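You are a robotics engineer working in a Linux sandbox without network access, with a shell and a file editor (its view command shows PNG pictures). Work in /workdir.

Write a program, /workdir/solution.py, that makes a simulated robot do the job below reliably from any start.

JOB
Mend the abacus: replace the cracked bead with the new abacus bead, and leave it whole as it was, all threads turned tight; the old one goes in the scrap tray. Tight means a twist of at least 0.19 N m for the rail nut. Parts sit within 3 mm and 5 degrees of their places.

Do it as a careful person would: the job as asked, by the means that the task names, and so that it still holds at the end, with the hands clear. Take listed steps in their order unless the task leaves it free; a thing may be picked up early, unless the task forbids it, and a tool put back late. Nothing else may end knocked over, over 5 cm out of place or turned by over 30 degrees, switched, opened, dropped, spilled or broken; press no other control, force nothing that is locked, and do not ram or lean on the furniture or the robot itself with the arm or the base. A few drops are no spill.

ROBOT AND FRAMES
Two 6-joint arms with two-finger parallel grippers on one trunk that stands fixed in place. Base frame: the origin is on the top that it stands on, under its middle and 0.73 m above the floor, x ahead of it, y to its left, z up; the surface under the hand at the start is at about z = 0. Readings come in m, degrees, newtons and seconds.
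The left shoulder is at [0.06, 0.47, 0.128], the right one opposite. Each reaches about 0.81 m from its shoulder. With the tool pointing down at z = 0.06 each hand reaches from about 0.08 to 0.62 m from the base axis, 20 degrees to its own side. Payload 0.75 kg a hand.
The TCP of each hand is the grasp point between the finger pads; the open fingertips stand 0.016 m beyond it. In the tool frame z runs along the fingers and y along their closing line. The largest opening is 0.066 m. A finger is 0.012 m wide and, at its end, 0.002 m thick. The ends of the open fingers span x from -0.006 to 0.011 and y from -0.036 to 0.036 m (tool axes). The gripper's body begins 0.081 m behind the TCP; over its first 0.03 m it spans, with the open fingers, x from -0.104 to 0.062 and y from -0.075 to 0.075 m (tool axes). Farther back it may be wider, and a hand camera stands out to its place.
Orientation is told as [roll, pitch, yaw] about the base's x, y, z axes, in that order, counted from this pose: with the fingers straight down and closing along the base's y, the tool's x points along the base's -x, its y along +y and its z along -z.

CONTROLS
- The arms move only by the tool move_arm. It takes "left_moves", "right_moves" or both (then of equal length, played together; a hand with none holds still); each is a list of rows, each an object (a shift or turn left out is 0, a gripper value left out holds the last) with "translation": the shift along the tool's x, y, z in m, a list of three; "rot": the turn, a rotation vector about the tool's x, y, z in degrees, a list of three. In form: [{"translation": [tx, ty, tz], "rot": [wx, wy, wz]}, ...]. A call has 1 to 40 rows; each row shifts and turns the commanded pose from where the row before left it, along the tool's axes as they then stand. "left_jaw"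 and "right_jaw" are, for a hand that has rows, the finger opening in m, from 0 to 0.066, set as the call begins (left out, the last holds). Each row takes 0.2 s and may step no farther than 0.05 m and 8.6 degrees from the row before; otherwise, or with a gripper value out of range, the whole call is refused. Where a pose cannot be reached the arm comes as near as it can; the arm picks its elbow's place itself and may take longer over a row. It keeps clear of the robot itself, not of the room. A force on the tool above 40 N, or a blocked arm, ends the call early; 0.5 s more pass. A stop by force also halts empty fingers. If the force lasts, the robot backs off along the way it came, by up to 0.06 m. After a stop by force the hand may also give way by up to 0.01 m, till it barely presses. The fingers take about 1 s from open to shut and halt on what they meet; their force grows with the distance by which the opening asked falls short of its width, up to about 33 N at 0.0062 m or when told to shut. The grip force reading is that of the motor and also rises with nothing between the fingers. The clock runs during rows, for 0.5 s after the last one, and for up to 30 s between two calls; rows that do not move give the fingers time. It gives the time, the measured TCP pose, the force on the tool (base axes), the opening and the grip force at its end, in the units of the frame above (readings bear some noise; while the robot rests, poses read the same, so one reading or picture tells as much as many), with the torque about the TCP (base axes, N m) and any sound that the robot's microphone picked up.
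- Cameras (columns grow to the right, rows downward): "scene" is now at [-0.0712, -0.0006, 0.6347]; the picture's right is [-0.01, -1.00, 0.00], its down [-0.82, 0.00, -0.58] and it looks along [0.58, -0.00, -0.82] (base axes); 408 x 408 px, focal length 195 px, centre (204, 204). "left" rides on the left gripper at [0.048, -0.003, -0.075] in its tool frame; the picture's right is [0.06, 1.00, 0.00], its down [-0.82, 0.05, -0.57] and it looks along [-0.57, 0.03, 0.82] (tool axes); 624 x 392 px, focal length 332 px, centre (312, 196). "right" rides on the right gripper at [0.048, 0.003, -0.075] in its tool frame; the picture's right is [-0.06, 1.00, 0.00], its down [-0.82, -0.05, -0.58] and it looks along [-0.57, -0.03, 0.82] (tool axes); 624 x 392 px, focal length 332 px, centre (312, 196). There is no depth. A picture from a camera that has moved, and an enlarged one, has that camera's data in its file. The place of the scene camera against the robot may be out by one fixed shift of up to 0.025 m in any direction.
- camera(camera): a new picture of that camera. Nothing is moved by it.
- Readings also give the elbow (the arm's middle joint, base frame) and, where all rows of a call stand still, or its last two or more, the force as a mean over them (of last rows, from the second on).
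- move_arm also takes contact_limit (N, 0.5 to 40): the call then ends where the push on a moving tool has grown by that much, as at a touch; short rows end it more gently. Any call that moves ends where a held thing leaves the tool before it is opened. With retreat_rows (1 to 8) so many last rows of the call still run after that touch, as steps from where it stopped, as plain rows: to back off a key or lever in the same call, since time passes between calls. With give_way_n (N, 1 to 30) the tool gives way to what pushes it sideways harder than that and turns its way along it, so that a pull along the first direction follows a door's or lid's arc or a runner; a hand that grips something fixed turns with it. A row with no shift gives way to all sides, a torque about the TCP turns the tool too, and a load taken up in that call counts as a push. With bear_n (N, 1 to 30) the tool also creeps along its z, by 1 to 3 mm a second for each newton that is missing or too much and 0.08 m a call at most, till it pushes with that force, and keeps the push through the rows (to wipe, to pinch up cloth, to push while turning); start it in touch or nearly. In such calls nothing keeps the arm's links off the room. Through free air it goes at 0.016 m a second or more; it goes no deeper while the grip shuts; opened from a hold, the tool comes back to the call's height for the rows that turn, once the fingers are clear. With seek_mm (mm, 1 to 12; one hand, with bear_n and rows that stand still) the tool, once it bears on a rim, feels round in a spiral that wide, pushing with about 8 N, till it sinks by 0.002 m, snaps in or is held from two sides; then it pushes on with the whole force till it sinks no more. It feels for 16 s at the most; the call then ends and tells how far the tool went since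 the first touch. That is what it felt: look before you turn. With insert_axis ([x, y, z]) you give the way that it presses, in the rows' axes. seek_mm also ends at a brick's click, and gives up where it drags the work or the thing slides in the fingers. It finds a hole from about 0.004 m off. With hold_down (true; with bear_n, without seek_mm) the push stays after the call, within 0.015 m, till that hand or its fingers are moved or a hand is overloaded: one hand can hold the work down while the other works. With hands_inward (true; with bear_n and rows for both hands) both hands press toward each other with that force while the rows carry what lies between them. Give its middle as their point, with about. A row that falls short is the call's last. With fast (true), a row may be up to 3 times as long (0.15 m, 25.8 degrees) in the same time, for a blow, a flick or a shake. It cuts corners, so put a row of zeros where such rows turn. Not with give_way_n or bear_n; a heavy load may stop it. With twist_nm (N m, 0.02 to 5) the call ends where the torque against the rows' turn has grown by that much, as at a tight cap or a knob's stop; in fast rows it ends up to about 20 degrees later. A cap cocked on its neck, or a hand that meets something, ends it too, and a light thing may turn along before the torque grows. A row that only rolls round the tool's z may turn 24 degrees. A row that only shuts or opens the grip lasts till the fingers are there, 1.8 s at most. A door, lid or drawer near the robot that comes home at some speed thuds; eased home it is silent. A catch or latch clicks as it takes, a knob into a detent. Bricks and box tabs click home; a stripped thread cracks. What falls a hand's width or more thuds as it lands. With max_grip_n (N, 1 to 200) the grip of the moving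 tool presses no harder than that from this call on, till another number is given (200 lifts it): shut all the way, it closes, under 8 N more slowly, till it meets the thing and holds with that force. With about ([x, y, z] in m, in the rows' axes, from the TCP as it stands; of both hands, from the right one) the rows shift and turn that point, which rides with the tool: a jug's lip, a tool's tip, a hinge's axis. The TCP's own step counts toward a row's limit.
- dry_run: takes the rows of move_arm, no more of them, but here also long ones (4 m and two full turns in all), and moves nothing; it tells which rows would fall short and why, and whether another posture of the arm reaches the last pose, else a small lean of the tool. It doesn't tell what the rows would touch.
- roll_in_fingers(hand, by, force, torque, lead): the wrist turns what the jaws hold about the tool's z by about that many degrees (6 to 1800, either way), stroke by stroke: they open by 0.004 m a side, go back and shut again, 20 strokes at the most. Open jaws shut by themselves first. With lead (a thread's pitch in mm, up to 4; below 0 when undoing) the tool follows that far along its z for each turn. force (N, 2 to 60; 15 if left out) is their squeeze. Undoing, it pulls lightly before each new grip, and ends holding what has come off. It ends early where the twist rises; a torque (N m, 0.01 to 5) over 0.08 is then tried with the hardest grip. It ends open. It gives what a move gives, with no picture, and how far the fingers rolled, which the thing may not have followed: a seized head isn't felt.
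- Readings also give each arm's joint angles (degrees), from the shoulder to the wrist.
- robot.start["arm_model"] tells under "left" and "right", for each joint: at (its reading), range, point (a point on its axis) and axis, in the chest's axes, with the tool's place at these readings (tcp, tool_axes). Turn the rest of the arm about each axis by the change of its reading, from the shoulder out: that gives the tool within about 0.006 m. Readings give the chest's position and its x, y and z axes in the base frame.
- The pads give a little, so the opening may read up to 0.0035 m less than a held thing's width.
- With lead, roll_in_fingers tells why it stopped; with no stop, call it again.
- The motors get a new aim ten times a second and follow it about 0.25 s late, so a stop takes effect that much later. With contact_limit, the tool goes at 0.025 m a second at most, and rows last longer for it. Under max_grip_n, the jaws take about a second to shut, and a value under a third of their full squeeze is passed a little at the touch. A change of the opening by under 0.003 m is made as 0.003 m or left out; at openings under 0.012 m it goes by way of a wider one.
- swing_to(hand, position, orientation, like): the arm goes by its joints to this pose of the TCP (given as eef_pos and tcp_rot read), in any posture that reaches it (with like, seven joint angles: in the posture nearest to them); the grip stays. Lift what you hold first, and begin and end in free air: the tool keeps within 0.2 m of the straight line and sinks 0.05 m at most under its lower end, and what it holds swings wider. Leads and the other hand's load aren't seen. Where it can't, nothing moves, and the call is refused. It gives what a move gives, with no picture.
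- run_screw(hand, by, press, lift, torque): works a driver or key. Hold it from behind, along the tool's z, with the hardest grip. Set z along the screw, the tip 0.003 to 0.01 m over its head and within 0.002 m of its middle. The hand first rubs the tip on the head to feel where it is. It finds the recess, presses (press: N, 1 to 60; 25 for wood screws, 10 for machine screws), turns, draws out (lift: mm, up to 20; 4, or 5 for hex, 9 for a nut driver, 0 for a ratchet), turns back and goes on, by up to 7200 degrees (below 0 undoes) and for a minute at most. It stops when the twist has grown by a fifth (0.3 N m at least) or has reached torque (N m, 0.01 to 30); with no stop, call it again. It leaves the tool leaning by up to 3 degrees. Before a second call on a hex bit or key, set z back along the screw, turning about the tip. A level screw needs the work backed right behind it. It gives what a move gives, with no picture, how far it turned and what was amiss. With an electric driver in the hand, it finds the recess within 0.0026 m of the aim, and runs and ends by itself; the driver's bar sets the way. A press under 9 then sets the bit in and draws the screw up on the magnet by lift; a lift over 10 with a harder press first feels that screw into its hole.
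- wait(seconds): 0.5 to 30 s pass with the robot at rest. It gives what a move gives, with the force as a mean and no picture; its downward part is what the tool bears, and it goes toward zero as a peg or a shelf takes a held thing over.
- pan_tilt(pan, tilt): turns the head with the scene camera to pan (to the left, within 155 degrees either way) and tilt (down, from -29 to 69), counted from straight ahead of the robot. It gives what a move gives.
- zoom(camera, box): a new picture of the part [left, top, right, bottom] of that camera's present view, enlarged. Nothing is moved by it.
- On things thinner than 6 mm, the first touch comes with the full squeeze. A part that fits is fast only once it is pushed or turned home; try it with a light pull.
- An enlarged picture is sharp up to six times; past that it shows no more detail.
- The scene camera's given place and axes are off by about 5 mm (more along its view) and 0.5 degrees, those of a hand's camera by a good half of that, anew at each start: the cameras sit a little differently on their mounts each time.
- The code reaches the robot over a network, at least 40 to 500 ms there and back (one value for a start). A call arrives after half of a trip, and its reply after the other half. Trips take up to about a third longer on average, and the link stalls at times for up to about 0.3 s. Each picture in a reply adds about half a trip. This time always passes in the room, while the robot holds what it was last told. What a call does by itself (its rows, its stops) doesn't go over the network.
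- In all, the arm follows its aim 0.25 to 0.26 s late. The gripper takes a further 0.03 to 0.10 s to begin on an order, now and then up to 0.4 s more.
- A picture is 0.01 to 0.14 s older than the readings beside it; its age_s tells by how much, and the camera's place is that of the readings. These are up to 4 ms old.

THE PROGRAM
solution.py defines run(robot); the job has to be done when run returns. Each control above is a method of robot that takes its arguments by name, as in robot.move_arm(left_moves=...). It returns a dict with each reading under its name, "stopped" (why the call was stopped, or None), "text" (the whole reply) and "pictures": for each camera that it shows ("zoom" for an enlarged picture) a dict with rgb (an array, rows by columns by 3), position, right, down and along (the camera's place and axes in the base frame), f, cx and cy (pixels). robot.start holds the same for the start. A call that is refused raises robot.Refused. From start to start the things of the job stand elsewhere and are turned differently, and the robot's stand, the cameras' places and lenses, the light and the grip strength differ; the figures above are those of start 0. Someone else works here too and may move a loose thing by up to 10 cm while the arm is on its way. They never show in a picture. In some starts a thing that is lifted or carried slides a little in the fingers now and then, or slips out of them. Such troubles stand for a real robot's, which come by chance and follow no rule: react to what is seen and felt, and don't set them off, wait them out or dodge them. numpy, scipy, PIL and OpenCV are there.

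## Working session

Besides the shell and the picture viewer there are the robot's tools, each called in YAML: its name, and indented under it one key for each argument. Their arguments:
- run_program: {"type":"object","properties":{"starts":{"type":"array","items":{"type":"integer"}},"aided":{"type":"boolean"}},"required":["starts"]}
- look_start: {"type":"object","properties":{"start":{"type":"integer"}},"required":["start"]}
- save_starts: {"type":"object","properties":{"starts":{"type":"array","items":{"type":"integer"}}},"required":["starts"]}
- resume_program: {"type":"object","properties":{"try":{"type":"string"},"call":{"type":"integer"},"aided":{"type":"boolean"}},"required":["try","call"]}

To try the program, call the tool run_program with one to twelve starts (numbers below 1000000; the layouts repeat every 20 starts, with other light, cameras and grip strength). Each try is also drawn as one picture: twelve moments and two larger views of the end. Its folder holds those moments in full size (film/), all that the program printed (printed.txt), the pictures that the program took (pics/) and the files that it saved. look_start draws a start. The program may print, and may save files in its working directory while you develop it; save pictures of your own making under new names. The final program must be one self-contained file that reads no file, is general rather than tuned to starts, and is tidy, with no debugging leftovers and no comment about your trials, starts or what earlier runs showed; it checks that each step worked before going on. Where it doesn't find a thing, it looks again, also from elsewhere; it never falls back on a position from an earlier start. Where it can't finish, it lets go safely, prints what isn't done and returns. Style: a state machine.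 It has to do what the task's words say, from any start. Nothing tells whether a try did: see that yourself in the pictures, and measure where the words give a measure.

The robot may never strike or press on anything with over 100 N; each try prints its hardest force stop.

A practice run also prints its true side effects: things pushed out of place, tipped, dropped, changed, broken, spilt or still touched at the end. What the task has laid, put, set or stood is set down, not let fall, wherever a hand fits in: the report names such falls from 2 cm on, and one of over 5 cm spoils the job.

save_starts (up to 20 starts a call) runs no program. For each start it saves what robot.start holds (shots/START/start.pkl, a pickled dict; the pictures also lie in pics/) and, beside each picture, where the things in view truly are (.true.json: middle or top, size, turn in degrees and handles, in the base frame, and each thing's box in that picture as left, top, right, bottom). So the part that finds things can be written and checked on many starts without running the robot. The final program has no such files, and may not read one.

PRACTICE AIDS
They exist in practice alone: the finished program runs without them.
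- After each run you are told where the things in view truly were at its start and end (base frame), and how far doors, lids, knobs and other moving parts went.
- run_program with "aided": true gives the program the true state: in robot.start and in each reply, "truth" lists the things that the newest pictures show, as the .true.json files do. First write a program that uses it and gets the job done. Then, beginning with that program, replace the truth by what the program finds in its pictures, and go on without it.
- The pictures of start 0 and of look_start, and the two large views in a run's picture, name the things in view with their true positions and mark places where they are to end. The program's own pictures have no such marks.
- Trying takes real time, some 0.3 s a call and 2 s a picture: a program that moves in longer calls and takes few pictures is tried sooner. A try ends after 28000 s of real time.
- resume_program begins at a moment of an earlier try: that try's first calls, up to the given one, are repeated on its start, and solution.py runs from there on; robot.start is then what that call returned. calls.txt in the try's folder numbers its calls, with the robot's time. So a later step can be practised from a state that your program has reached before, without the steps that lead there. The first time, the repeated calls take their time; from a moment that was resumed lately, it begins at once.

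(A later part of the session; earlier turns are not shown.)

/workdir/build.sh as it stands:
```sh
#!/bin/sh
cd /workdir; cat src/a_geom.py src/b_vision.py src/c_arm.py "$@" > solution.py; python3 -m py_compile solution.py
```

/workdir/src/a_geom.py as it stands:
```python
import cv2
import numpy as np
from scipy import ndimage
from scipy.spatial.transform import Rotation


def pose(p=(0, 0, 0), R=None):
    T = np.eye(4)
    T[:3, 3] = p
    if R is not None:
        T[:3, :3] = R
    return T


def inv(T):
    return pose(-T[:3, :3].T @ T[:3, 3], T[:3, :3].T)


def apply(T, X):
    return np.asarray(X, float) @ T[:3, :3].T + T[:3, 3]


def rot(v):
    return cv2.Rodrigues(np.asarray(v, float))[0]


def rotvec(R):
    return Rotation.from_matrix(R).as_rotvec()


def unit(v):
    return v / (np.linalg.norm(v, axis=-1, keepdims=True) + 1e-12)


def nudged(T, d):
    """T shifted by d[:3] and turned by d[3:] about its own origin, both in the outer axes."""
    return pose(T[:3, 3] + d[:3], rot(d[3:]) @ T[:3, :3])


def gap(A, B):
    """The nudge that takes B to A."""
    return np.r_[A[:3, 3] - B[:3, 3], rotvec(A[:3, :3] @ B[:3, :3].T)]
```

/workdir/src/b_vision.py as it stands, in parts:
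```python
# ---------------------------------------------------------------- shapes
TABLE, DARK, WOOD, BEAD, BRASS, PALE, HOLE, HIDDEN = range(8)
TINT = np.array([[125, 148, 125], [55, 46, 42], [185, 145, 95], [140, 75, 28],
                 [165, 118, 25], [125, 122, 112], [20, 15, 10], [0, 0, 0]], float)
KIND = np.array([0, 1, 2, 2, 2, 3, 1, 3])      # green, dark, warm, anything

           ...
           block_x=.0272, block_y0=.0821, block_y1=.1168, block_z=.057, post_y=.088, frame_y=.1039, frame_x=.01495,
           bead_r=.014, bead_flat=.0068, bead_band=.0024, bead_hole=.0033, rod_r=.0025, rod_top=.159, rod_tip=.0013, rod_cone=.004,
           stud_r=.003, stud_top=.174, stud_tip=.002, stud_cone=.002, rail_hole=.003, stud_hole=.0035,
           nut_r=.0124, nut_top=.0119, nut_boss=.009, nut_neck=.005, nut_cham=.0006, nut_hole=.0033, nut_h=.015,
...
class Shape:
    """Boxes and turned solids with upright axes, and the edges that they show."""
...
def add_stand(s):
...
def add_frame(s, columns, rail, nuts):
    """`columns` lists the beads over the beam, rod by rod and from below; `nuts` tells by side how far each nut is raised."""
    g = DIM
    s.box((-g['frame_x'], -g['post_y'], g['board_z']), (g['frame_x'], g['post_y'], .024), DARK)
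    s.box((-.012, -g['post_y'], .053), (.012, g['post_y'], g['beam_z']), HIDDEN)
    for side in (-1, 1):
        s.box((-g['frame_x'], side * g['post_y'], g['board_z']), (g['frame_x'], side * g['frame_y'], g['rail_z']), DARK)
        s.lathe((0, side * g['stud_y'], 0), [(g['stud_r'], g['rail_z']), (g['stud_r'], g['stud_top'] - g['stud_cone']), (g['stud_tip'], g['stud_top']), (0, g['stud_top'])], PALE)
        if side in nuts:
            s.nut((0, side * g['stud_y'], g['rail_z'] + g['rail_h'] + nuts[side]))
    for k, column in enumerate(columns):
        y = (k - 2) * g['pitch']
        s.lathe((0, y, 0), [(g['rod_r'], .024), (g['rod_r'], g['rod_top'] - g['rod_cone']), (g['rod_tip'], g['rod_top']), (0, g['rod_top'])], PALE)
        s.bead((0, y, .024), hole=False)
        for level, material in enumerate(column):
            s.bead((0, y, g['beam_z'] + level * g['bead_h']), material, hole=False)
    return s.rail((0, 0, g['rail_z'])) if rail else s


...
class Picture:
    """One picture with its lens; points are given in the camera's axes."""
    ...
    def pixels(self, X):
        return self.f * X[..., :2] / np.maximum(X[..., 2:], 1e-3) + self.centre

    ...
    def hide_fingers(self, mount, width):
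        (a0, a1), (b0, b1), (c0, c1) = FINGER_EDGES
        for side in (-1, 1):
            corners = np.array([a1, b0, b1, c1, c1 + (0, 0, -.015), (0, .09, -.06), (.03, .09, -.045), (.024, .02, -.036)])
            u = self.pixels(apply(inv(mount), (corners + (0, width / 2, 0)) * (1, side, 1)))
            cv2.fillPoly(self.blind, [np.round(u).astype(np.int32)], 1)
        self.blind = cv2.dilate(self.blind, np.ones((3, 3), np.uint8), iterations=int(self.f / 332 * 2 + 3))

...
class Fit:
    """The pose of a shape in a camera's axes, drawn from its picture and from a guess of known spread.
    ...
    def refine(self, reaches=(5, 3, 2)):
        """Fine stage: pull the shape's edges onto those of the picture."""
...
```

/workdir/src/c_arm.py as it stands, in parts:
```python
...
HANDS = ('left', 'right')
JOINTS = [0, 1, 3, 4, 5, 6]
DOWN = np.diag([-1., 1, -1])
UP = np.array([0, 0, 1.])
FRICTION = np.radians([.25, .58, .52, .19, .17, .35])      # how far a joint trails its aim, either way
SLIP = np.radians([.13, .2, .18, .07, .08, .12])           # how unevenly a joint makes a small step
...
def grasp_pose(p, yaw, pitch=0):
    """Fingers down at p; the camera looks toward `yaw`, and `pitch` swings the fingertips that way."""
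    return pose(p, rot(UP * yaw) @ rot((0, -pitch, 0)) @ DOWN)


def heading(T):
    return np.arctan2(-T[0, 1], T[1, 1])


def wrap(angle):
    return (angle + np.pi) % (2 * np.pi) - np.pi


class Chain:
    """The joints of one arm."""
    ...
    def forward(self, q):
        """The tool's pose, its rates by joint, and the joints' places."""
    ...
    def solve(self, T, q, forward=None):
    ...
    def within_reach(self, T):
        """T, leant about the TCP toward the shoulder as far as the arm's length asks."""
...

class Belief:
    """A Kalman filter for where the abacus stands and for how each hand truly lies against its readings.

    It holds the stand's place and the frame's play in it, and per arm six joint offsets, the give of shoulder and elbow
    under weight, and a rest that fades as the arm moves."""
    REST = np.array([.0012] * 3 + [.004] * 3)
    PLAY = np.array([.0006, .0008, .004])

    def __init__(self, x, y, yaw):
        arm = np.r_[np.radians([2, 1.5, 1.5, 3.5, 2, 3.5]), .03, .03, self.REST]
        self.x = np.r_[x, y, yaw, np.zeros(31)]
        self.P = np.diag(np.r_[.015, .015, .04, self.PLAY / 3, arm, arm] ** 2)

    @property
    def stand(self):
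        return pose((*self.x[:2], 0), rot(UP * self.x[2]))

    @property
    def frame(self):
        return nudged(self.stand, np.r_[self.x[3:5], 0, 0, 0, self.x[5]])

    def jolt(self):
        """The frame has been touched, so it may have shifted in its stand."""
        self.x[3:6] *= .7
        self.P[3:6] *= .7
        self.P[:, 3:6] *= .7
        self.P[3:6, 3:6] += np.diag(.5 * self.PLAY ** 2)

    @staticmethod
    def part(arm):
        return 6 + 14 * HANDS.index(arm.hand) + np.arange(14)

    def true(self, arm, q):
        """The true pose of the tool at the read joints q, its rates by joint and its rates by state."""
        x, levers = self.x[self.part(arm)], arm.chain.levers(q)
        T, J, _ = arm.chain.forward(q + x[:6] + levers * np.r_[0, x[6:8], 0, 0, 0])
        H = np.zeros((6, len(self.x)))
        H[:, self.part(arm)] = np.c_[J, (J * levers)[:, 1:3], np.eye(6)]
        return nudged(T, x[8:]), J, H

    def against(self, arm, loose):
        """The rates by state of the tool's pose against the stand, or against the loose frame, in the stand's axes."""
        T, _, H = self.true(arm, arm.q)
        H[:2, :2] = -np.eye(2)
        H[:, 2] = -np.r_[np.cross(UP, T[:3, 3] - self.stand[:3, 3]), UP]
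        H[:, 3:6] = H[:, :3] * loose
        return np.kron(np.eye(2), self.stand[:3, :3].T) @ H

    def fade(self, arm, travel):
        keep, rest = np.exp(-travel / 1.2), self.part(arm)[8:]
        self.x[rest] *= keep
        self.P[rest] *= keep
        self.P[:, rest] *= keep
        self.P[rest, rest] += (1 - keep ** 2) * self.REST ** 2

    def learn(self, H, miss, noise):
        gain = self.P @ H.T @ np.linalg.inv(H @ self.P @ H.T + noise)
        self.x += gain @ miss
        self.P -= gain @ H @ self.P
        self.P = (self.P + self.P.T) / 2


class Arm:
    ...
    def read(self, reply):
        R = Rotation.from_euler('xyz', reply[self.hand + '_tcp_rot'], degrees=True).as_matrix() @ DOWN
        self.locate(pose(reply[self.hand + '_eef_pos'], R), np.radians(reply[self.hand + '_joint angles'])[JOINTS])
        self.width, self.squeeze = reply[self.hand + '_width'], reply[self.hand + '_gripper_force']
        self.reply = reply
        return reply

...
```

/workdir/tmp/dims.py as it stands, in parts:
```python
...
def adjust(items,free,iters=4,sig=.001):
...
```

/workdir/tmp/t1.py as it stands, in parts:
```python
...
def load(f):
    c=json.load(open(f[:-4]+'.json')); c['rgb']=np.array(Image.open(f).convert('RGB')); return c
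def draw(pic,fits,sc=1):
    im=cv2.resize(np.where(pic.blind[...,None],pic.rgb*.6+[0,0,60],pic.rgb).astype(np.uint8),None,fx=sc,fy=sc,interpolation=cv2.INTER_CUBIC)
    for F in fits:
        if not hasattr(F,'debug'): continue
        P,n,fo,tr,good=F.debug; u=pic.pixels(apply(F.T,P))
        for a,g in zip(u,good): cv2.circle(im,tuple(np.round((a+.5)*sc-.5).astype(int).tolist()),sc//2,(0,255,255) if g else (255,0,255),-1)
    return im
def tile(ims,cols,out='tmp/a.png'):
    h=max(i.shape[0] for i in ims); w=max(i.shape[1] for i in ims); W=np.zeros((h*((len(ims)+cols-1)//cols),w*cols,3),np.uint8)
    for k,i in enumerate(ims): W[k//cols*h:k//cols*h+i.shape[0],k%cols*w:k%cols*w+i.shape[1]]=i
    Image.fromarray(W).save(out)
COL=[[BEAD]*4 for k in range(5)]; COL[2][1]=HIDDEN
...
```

View /workdir/tmp/a.png

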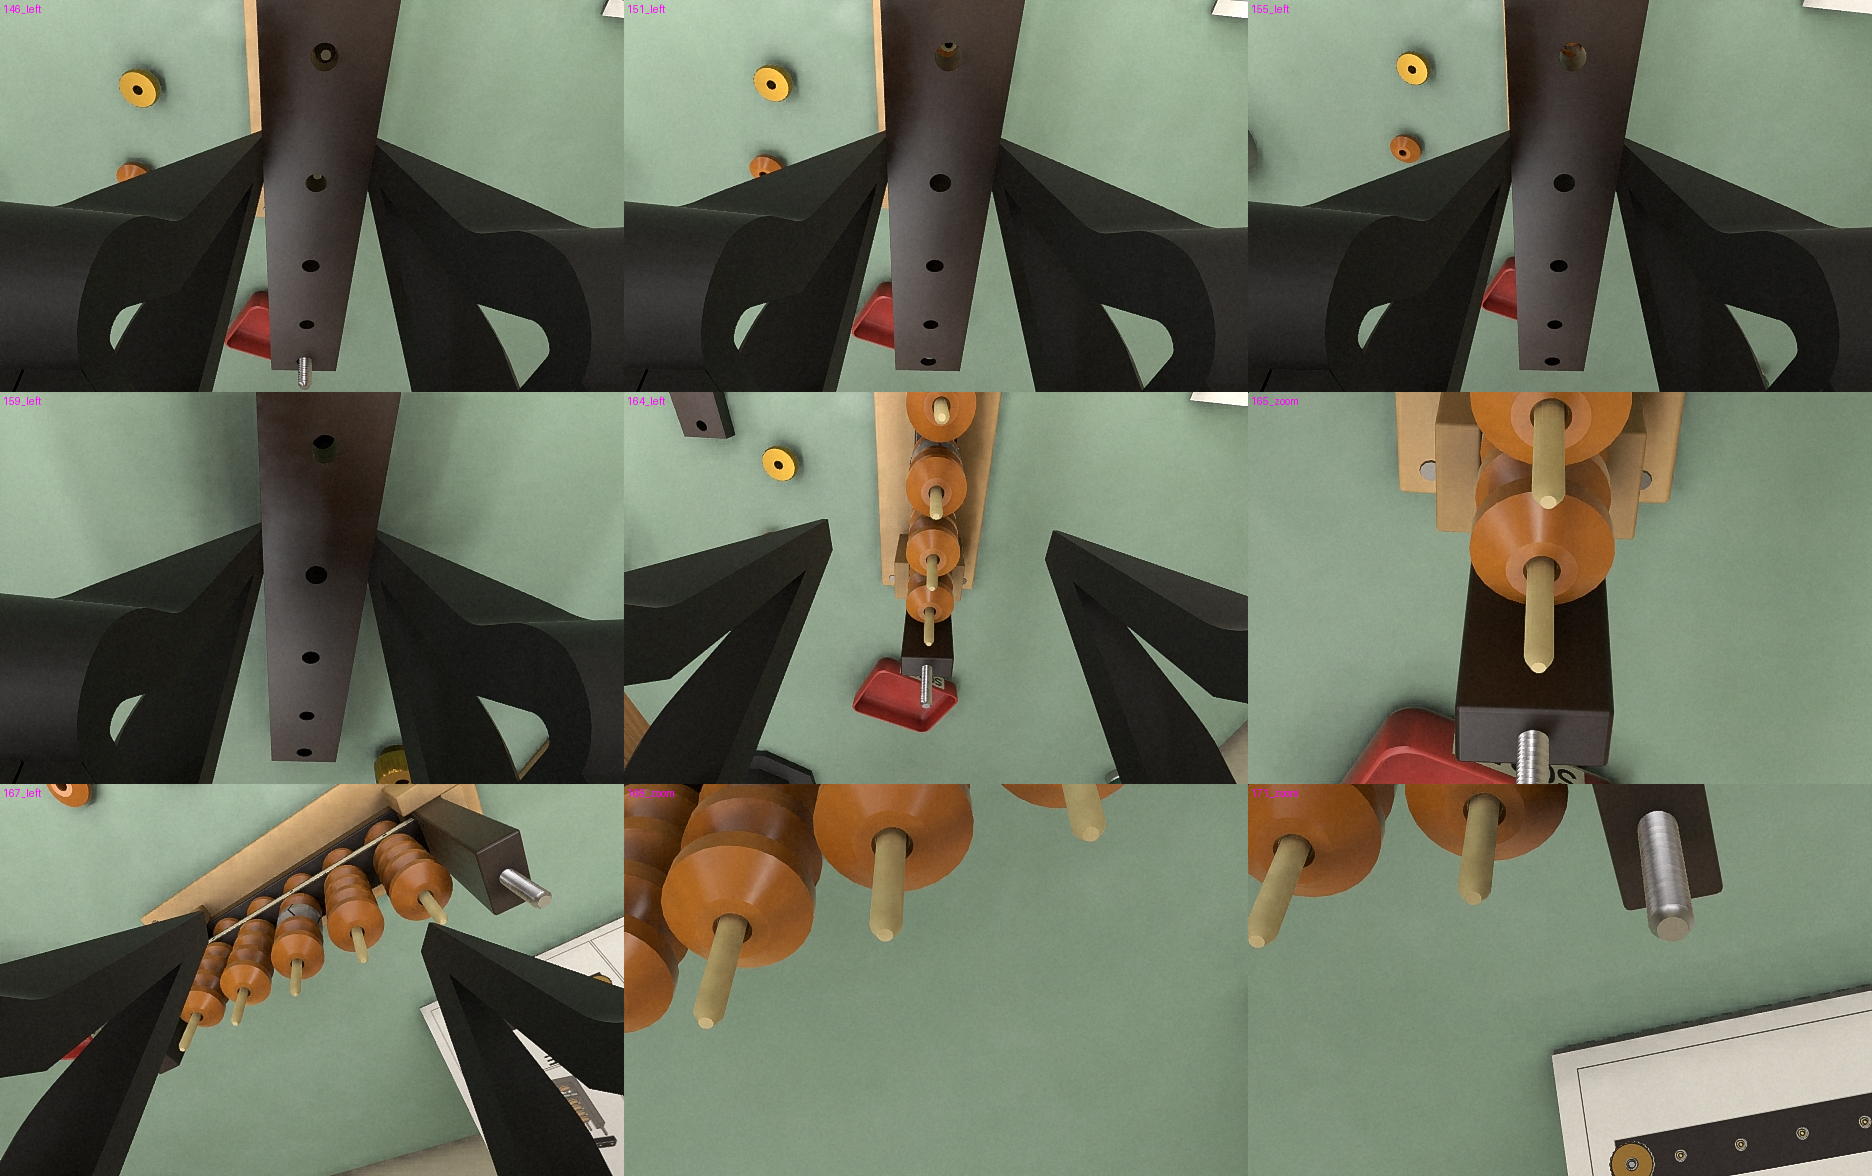

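```bash
cd /workdir; python3 - <<'E'
s=open('src/b_vision.py').read()
s=s.replace('''TABLE, DARK, WOOD, BEAD, BRASS, PALE, HOLE, HIDDEN = range(8)
TINT = np.array([[125, 148, 125], [55, 46, 42], [185, 145, 95], [140, 75, 28],
                 [165, 118, 25], [125, 122, 112], [20, 15, 10], [0, 0, 0]], float)
KIND = np.array([0, 1, 2, 2, 2, 3, 1, 3])      # green, dark, warm, anything''','''TABLE, DARK, WOOD, BEAD, BRASS, STEEL, CANE, HOLE, HIDDEN = range(9)
TINT = np.array([[125, 148, 125], [55, 46, 42], [185, 145, 95], [140, 75, 28], [165, 118, 25],
                 [130, 125, 122], [150, 130, 80], [20, 15, 10], [0, 0, 0]], float)
KIND = np.array([0, 1, 2, 2, 2, 3, 3, 1, 3])      # green, dark, warm, anything''')
s=s.replace("(0, g['stud_top'])], PALE)","(0, g['stud_top'])], STEEL)").replace("(0, g['rod_top'])], PALE)","(0, g['rod_top'])], CANE)")
open('src/b_vision.py','w').write(s)
E
cat > tmp/d2.py <<'E'
exec(open('tmp/dims.py').read().split("if __name__=='__main__':\n    items")[0])
def entries(d):
    L=pickle.load(open(d+'/log.pkl','rb')); out=[]
    for f in sorted(glob.glob(d+'/pics/*.png')):
        c=json.load(open(f[:-4]+'.json'))
        for e in L:
            if np.linalg.norm(e[5][:3,3]-c['position'])<2.5e-4 and np.linalg.norm(e[5][:3,2]-c['along'])<2e-3: out.append((f,e)); break
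    return out
if __name__=='__main__':
  items=[]
  for d in ('runs/008_start0','runs/008_start4'):
    for f,e in entries(d):
        if e[0]=='open':
            pic=Picture(load(f),tab if 'zoom' in f else None); tab=pic.table; pic.hide_fingers(e[2],e[3])
            items.append([pic,lambda:add_frame(add_stand(Shape()),COL,False,{}),e[4]]); print(f)
  adjust(items,'rod_r rod_top rod_tip rod_cone stud_r stud_top stud_tip stud_cone bead_r bead_flat bead_band frame_x frame_y post_y rail_z'.split(),5,.002)
  tile([draw(it[0],[Fit(it[0],it[1](),it[2],[.005]*3+[.05]*3,creases=True).refine((3,))]) for it in items[:6]],3)
E
python3 tmp/d2.py
```

```text
runs/008_start0/pics/164_left.png
runs/008_start0/pics/165_zoom.png
runs/008_start0/pics/167_left.png
runs/008_start0/pics/168_zoom.png
runs/008_start0/pics/170_left.png
runs/008_start0/pics/171_zoom.png
runs/008_start4/pics/150_left.png
runs/008_start4/pics/151_zoom.png
runs/008_start4/pics/154_left.png
runs/008_start4/pics/155_zoom.png
runs/008_start4/pics/157_left.png
runs/008_start4/pics/158_zoom.png
0 0.7532065746326101
1 0.7782634163274419
2 0.7772799799583309
3 0.7759815253206885
4 0.7756658423958719
{'rod_r': (2.59, 0.01), 'rod_top': (158.15, 0.04), 'rod_tip': (1.31, 0.02), 'rod_cone': (4.52, 0.07), 'stud_r': (2.96, 0.01), 'stud_top': (174.01, 0.08), 'stud_tip': (2.06, 0.02), 'stud_cone': (1.56, 0.07), 'bead_r': (14.01, 0.01), 'bead_flat': (6.79, 0.01), 'bead_band': (2.43, 0.02), 'frame_x': (14.77, 0.02), 'frame_y': (103.87, 0.03), 'post_y': (88.13, 0.02), 'rail_z': (148.73, 0.04)}
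```

View /workdir/tmp/a.png

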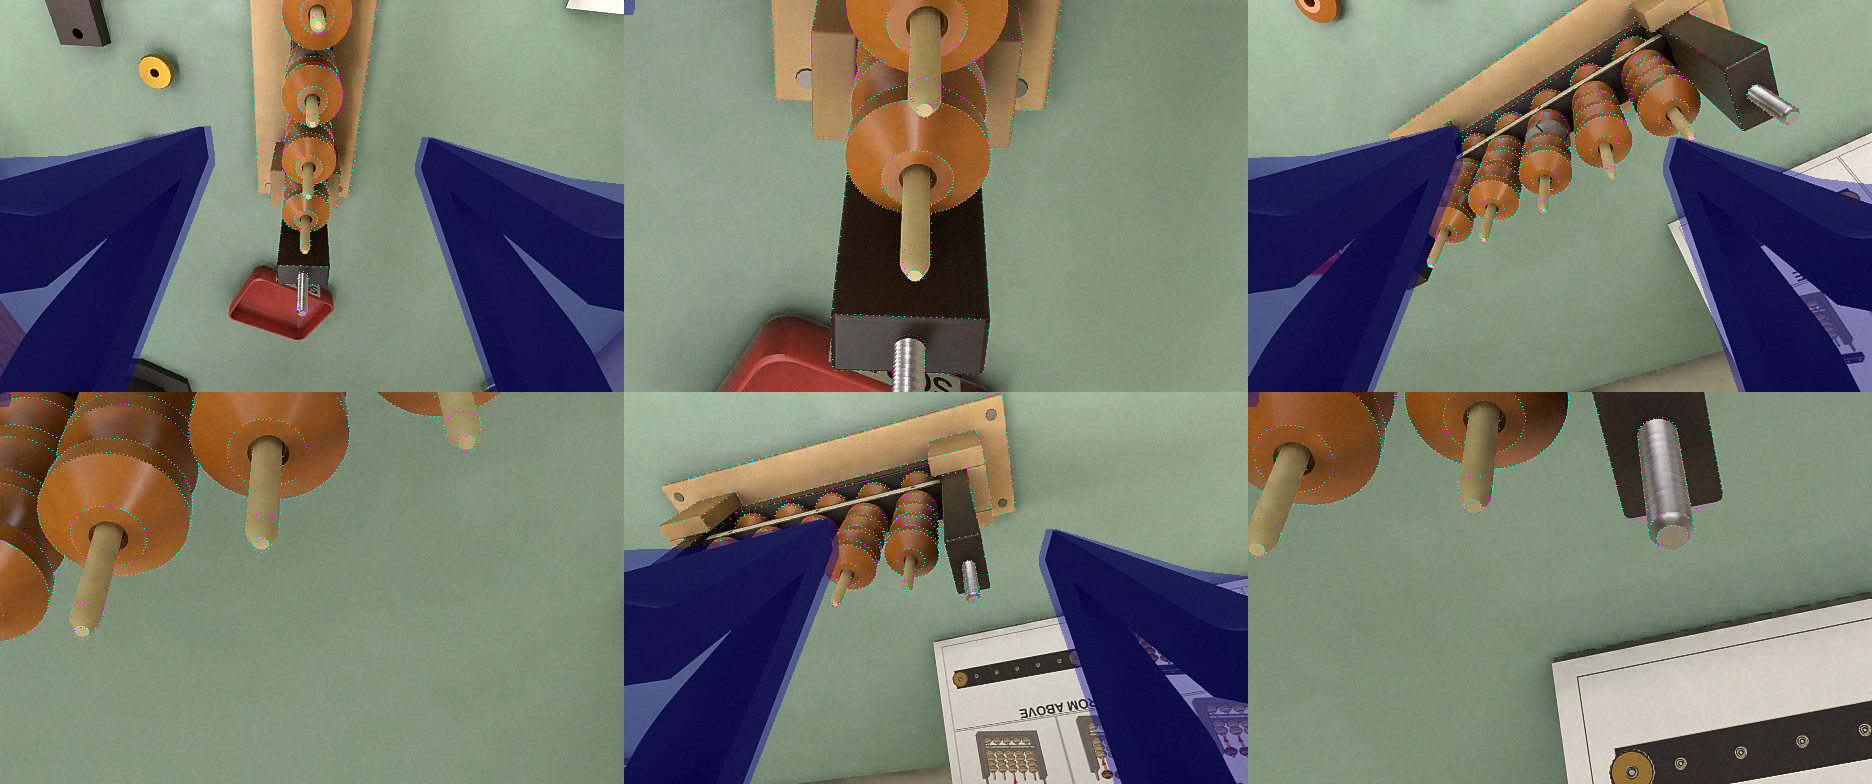

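```bash
cd /workdir
python3 - <<'E'
s=open('src/b_vision.py').read()
s=s.replace("bead_hole=.0033, rod_r=.0025, rod_top=.159, rod_tip=.0013, rod_cone=.004,","bead_hole=.0035, rod_r=.00255, rod_top=.1582, rod_tip=.0013, rod_cone=.0045,")
s=s.replace("stud_tip=.002, stud_cone=.002, rail_hole=.003, stud_hole=.0035,","stud_tip=.00205, stud_cone=.0015, rail_hole=.003, stud_hole=.0034,")
open('src/b_vision.py','w').write(s)
s=open('src/c_arm.py').read()
a=s.index('class Belief:')
s=s[:a]+'''class Belief:
    """A Kalman filter for where the abacus stands and for how each hand truly lies against its readings.

    Per arm it holds six joint offsets, the give of shoulder and elbow under weight, and a rest that fades as the arm moves."""
    REST = np.array([.0012] * 3 + [.004] * 3)

    def __init__(self):
        arm = np.r_[np.radians([2, 1.5, 1.5, 3.5, 2, 3.5]), .03, .03, self.REST]
        self.x = np.zeros(31)
        self.P = np.diag(np.r_[.015, .015, .04, arm, arm] ** 2)

    @property
    def abacus(self):
        return pose((*self.x[:2], 0), rot(UP * self.x[2]))

    def jolt(self):
        """The frame has been touched, so it may have shifted in its stand."""
        self.P[:3, :3] += np.diag([.0006, .0007, .004]) ** 2

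    @staticmethod
    def part(arm):
        return 3 + 14 * HANDS.index(arm.hand) + np.arange(14)

    def true(self, arm, q):
        """The true pose of the tool at the read joints q, its rates by joint and its rates by state."""
        x, levers = self.x[self.part(arm)], arm.chain.levers(q)
        T, J, _ = arm.chain.forward(q + x[:6] + levers * np.r_[0, x[6:8], 0, 0, 0])
        H = np.zeros((6, len(self.x)))
        H[:, self.part(arm)] = np.c_[J, (J * levers)[:, 1:3], np.eye(6)]
        return nudged(T, x[8:]), J, H

    def against_abacus(self, arm):
        """The rates by state of the tool's pose against the abacus, in the axes of the abacus."""
        T, _, H = self.true(arm, arm.q)
        H[:2, :2] = -np.eye(2)
        H[:, 2] = -np.r_[np.cross(UP, T[:3, 3] - self.abacus[:3, 3]), UP]
        return np.kron(np.eye(2), self.abacus[:3, :3].T) @ H

    def fade(self, arm, travel):
        keep, rest = np.exp(-travel / 1.2), self.part(arm)[8:]
        self.x[rest] *= keep
        self.P[rest] *= keep
        self.P[:, rest] *= keep
        self.P[rest, rest] += (1 - keep ** 2) * self.REST ** 2

    def learn(self, H, miss, noise):
        gain = self.P @ H.T @ np.linalg.inv(H @ self.P @ H.T + noise)
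        self.x += gain @ miss
        self.P -= gain @ H @ self.P
        self.P = (self.P + self.P.T) / 2


class Arm:
    """Moves one hand to true poses, making up for the sag and the friction of its joints."""

    def __init__(self, robot, hand, belief):
        self.robot, self.hand, self.belief = robot, hand, belief
        self.chain = Chain(robot.start['arm_model'][hand], np.array(robot.start['chest position']))
        self.q = self.chain.zero
        self.read(robot.start)
        self.aim, self.aim_known, self.bias, self.slack = self.q, False, np.zeros(6), np.zeros(6)
        self.told_mount = inv(self.chain.forward(self.q)[0]) @ Picture(robot.start['pictures'][hand]).told
        self.mount = self.told_mount
        belief.learn(self.true(self.q)[2][:3], np.zeros(3), np.eye(3) * .006 ** 2)

    # readings
    def locate(self, T, near):
        q = self.chain.solve(T, near)
        self.belief.fade(self, np.linalg.norm(q - self.q))
        self.q = q

    def read(self, reply):
        R = Rotation.from_euler('xyz', reply[self.hand + '_tcp_rot'], degrees=True).as_matrix() @ DOWN
        self.locate(pose(reply[self.hand + '_eef_pos'], R), np.radians(reply[self.hand + '_joint angles'])[JOINTS])
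        self.width, self.reply = reply[self.hand + '_width'], reply
        return reply

    def picture(self):
        pic = Picture(self.robot.camera(camera=self.hand)['pictures'][self.hand])
        self.locate(pic.told @ inv(self.told_mount), self.q)
        pic.hide_fingers(self.mount, self.width)
        return pic

    def true(self, q):
        return self.belief.true(self, q)

    @property
    def T(self):
        return self.true(self.q)[0]

    @property
    def eye(self):
        return self.T @ self.mount

    def miss(self, T, point=(0, 0, 0)):
        """How far a point of the tool, and the tool's turn, are from what T asks, and the rates of that by joint."""
        now, J, _ = self.true(self.q)
        J = np.r_[J[:3] + np.cross(J[3:].T, now[:3, :3] @ point).T, J[3:]]
        return np.r_[apply(T, point) - apply(now, point), gap(T, now)[3:]], J

    # the aim of the joints, which they trail by their sag and their slack
    def sag(self, q):
        return self.bias + np.radians([0, .6, -.5, 0, 0, 0]) + np.radians([0, -3.6, 0, 0, 0, 0]) * self.chain.levers(q)

    def rebias(self, way):
        """After a move in free air; `way` is the direction in which each joint last moved, or 0."""
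        lag = self.aim - self.q - self.sag(self.q)
        self.slack = np.where(way == 0, np.clip(lag, -FRICTION, FRICTION), way * FRICTION)
        self.bias = np.clip(self.bias + lag - self.slack, -.015, .015)

    def lose_aim(self):
        self.aim, self.aim_known, self.slack = self.q, False, np.clip(-self.sag(self.q), -FRICTION, FRICTION)

    def set_aim(self):
        """Tell the robot the aim outright; only in free air."""
        aim = self.q + self.sag(self.q)
        T = self.chain.forward(aim)[0]
        angles = Rotation.from_matrix(T[:3, :3] @ DOWN).as_euler('xyz', degrees=True)
        try:
            self.read(self.robot.swing_to(hand=self.hand, position=T[:3, 3].tolist(), orientation=angles.tolist(),
                                          like=np.insert(np.degrees(aim), 2, 0).tolist()))
        except self.robot.Refused:
            return
        self.aim, self.aim_known = aim, True
        self.rebias(np.zeros(6))

    def rows(self, aims):
        poses, rows = [self.chain.forward(q)[0] for q in [self.aim] + aims], []
        for a, b in zip(poses, poses[1:]):
            d = gap(inv(a) @ b, np.eye(4))
            n = int(max(np.linalg.norm(d[:3]) / .045, np.linalg.norm(d[3:]) / .145)) + 1
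            rows += [{'translation': (rot(-d[3:] * k / n) @ d[:3] / n).tolist(), 'rot': np.degrees(d[3:] / n).tolist()} for k in range(n)]
        return rows

    def play(self, rows, aim, jaw=None, **options):
        """True unless the robot stopped on the way."""
        if jaw is not None:
            options[self.hand + '_jaw'] = float(jaw)
        self.aim = aim
        for k in range(0, len(rows), 40):
            if self.read(self.robot.move_arm(**{self.hand + '_moves': rows[k:k + 40]}, **options))['stopped']:
                self.lose_aim()
                return False
        return True

    # moves
    def grip(self, jaw, force=200):
        return self.play([{}], self.aim, jaw, max_grip_n=force)

    def roll(self, angle, jaw, pause, **options):
        """Set the jaws, pause for some rows, then turn the wrist alone; a positive angle is clockwise as seen from above."""
        n = int(abs(angle) / np.radians(23.9)) + 1
        T, J, _ = self.chain.forward(self.aim)
        change = np.eye(6)[5] * angle * np.sign(J[3:, 5] @ T[:3, 2])
        self.slack[5] = np.sign(change[5]) * FRICTION[5]
        return self.play([{}] * pause + [{'rot': [0, 0, float(np.degrees(angle) / n)]}] * n, self.aim + change, jaw, **options)

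    def follow(self, poses, jaw=None, free=True):
        """Pass through true poses that lie close together; `free` tells that nothing holds the hand back."""
        start, q, slack, aims = self.q, self.q, self.slack, []
        for T in poses:
            before, q = q, self.chain.solve(T, q, self.true)
            slack = np.clip(slack + 6 * (q - before), -FRICTION, FRICTION)
            aims.append(q + self.sag(q) + slack)
        self.slack = slack
        if not self.play(self.rows(aims), aims[-1], jaw):
            return False
        if free:
            self.rebias(np.sign(slack) * (np.abs(slack) == FRICTION) * (np.abs(self.q - start) > .001))
        return True

    def line(self, T, pace=.01, jaw=None, free=True):
        """Go straight to T, at most `pace` in a row."""
        now = self.T
        d = gap(T, now)
        n = int(max(np.linalg.norm(d[:3]) / pace, np.linalg.norm(d[3:]) / .1)) + 1
        return self.follow([nudged(now, d * (k + 1) / n) for k in range(n)], jaw, free)

    def route(self, start, end, height):
        """Poses that lead up from `start`, across at the given height, and down to `end`."""
        ends = []
        for T in (start, end):
            azimuth = self.chain.azimuth(T[:3, 3])
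            yaw = azimuth + wrap(heading(T) - azimuth)
            ends.append(np.r_[T[:3, 3], yaw, rotvec(rot(-UP * yaw) @ T[:3, :3] @ DOWN)])
        tops = [np.r_[e[:2], max(e[2], height), e[3:]] for e in ends]
        way = []
        for a, b in zip([ends[0]] + tops, tops + [ends[1]]):
            n = int(max(np.linalg.norm((b - a)[:3]) / .03, np.linalg.norm((b - a)[3:]) / .13) + .99)
            way += [a + (b - a) * (k + 1) / n for k in range(n)] + [b] * min(n, 2)
        return [self.chain.within_reach(pose(w[:3], rot(UP * w[3]) @ rot(w[4:]) @ DOWN)) for w in way[:-1] or ends[1:]]

    def settle(self, T, across=.001, height=.0015, tilt=.02, turn=.02, point=(0, 0, 0), tries=8):
        """In free air, step those joints that bring the tool within the given bounds of T most surely."""
        bounds = np.array([across, across, height, tilt, tilt, turn])
        for k in range(tries + 1):
            miss, J = self.miss(T, point)
            miss, J = miss / bounds, J / bounds[:, None]
            if max(np.hypot(*miss[:2]), abs(miss[2]), np.hypot(*miss[3:5]), abs(miss[5])) <= 1:
                return True
            if k == tries or np.abs(self.bias).max() >= .015 and k:
                return False
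            options = []
            for pick in range(1, 64):
                use = (pick >> np.arange(6)) & 1
                change = np.linalg.solve((J * use).T @ (J * use) + 300 * np.eye(6), (J * use).T @ miss)
                risk = use * SLIP * np.where(change * self.slack > 0, .6, 1)
                options.append((((miss - J @ change) ** 2).sum() + ((J * risk) ** 2).sum(), change * use))
            change = min(options, key=lambda option: option[0])[1]
            way, before = np.sign(change), self.q
            aim = self.aim + change + way * np.maximum(.8 * (FRICTION - way * self.slack), .1 * FRICTION)
            if not self.play(self.rows([aim]), aim):
                return False
            self.rebias(way * ((self.q - before) * way > np.minimum(.3 * np.abs(change), .001)))
'''
open('src/c_arm.py','w').write(s)
E
cat > src/x3.py <<'E'

import pickle
np.set_printoptions(precision=2,suppress=True,linewidth=200)
def run(robot):
    belief=Belief(); arms={h:Arm(robot,h,belief) for h in HANDS}; log=[]
    B=np.array([t['centre'] for t in robot.start['truth'] if t['name']=='abacus beam'][0])
    def travel(a,T,z):
        ok=a.follow(a.route(a.T,T,z)); log.append(('travel',a.hand,ok,a.reply['stopped'],a.miss(a.chain.within_reach(T))[0],a.bias))
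        if not ok: print(a.reply['stopped'])
    def shot(a,tag): a.picture(); log.append((tag,a.hand,a.q,a.width))
    for h,a in arms.items():
        a.set_aim(); s=1 if h=='left' else -1
        travel(a,grasp_pose((.25,.42*s,.32),-.3*s),.32)
    robot.pan_tilt(pan=0,tilt=62); pic=Picture(robot.camera(camera='scene')['pictures']['scene'])
    u=pic.pixels(apply(inv(pic.told),[(x,y,0) for x in (0,.62) for y in (-.45,.45)])); c=(u.min(0)+u.max(0))/2; r=min(np.ptp(u,axis=0).max()/2,200); c=np.clip(c,r,408-r)
    robot.zoom(camera='scene',box=np.r_[c-r,c+r].round().tolist())
    c=pic.pixels(apply(inv(pic.told),B+(0,0,.02))); r=pic.f*.26
    robot.zoom(camera='scene',box=np.r_[c-r,c+r].round().tolist())
    for h in ('right','left'):
        a=arms[h]; s=1 if h=='left' else -1; shot(a,'park'); az=a.chain.azimuth(B); d=np.linalg.norm((B-a.chain.shoulder)[:2])
        travel(a,grasp_pose((*(a.chain.shoulder[:2]+min(d-.08,.45)*np.array([np.cos(az),np.sin(az)])),.25),az),.3); shot(a,'cal1')
        if h=='right':
            travel(a,grasp_pose((.25,.42*s,.32),-.3*s),.3); continue
        travel(a,grasp_pose((B[0]-.05,B[1]+.02,.24),-.3),.24); shot(a,'cal2')
        travel(a,grasp_pose((B[0]+.07,B[1]+.12,.3),-1.3),.3); shot(a,'behind')
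    if abs(B[0]-.188)<.01 and abs(B[1]-.15)<.01:
        for yaw in (-1.57,0,-.8,-2.6):
            for z in (.24,.03):
                T0=a.chain.forward(a.aim)[0]; o=[]
                for y in (.2,.17,.15,.13,.11,.09,.07,.05):
                    T=grasp_pose((.08,y,z),yaw); d=gap(inv(T0)@T,np.eye(4))
                    t=robot.dry_run(left_moves=[{'translation':d[:3].tolist(),'rot':np.degrees(d[3:]).tolist()}])['text']
                    if 'every row' not in t: break
                log.append(('pole',yaw,z,y,t))
    pickle.dump((B,log),open('log.pkl','wb'))
E
./build.sh src/x3.py
```

```text
(no output)
```

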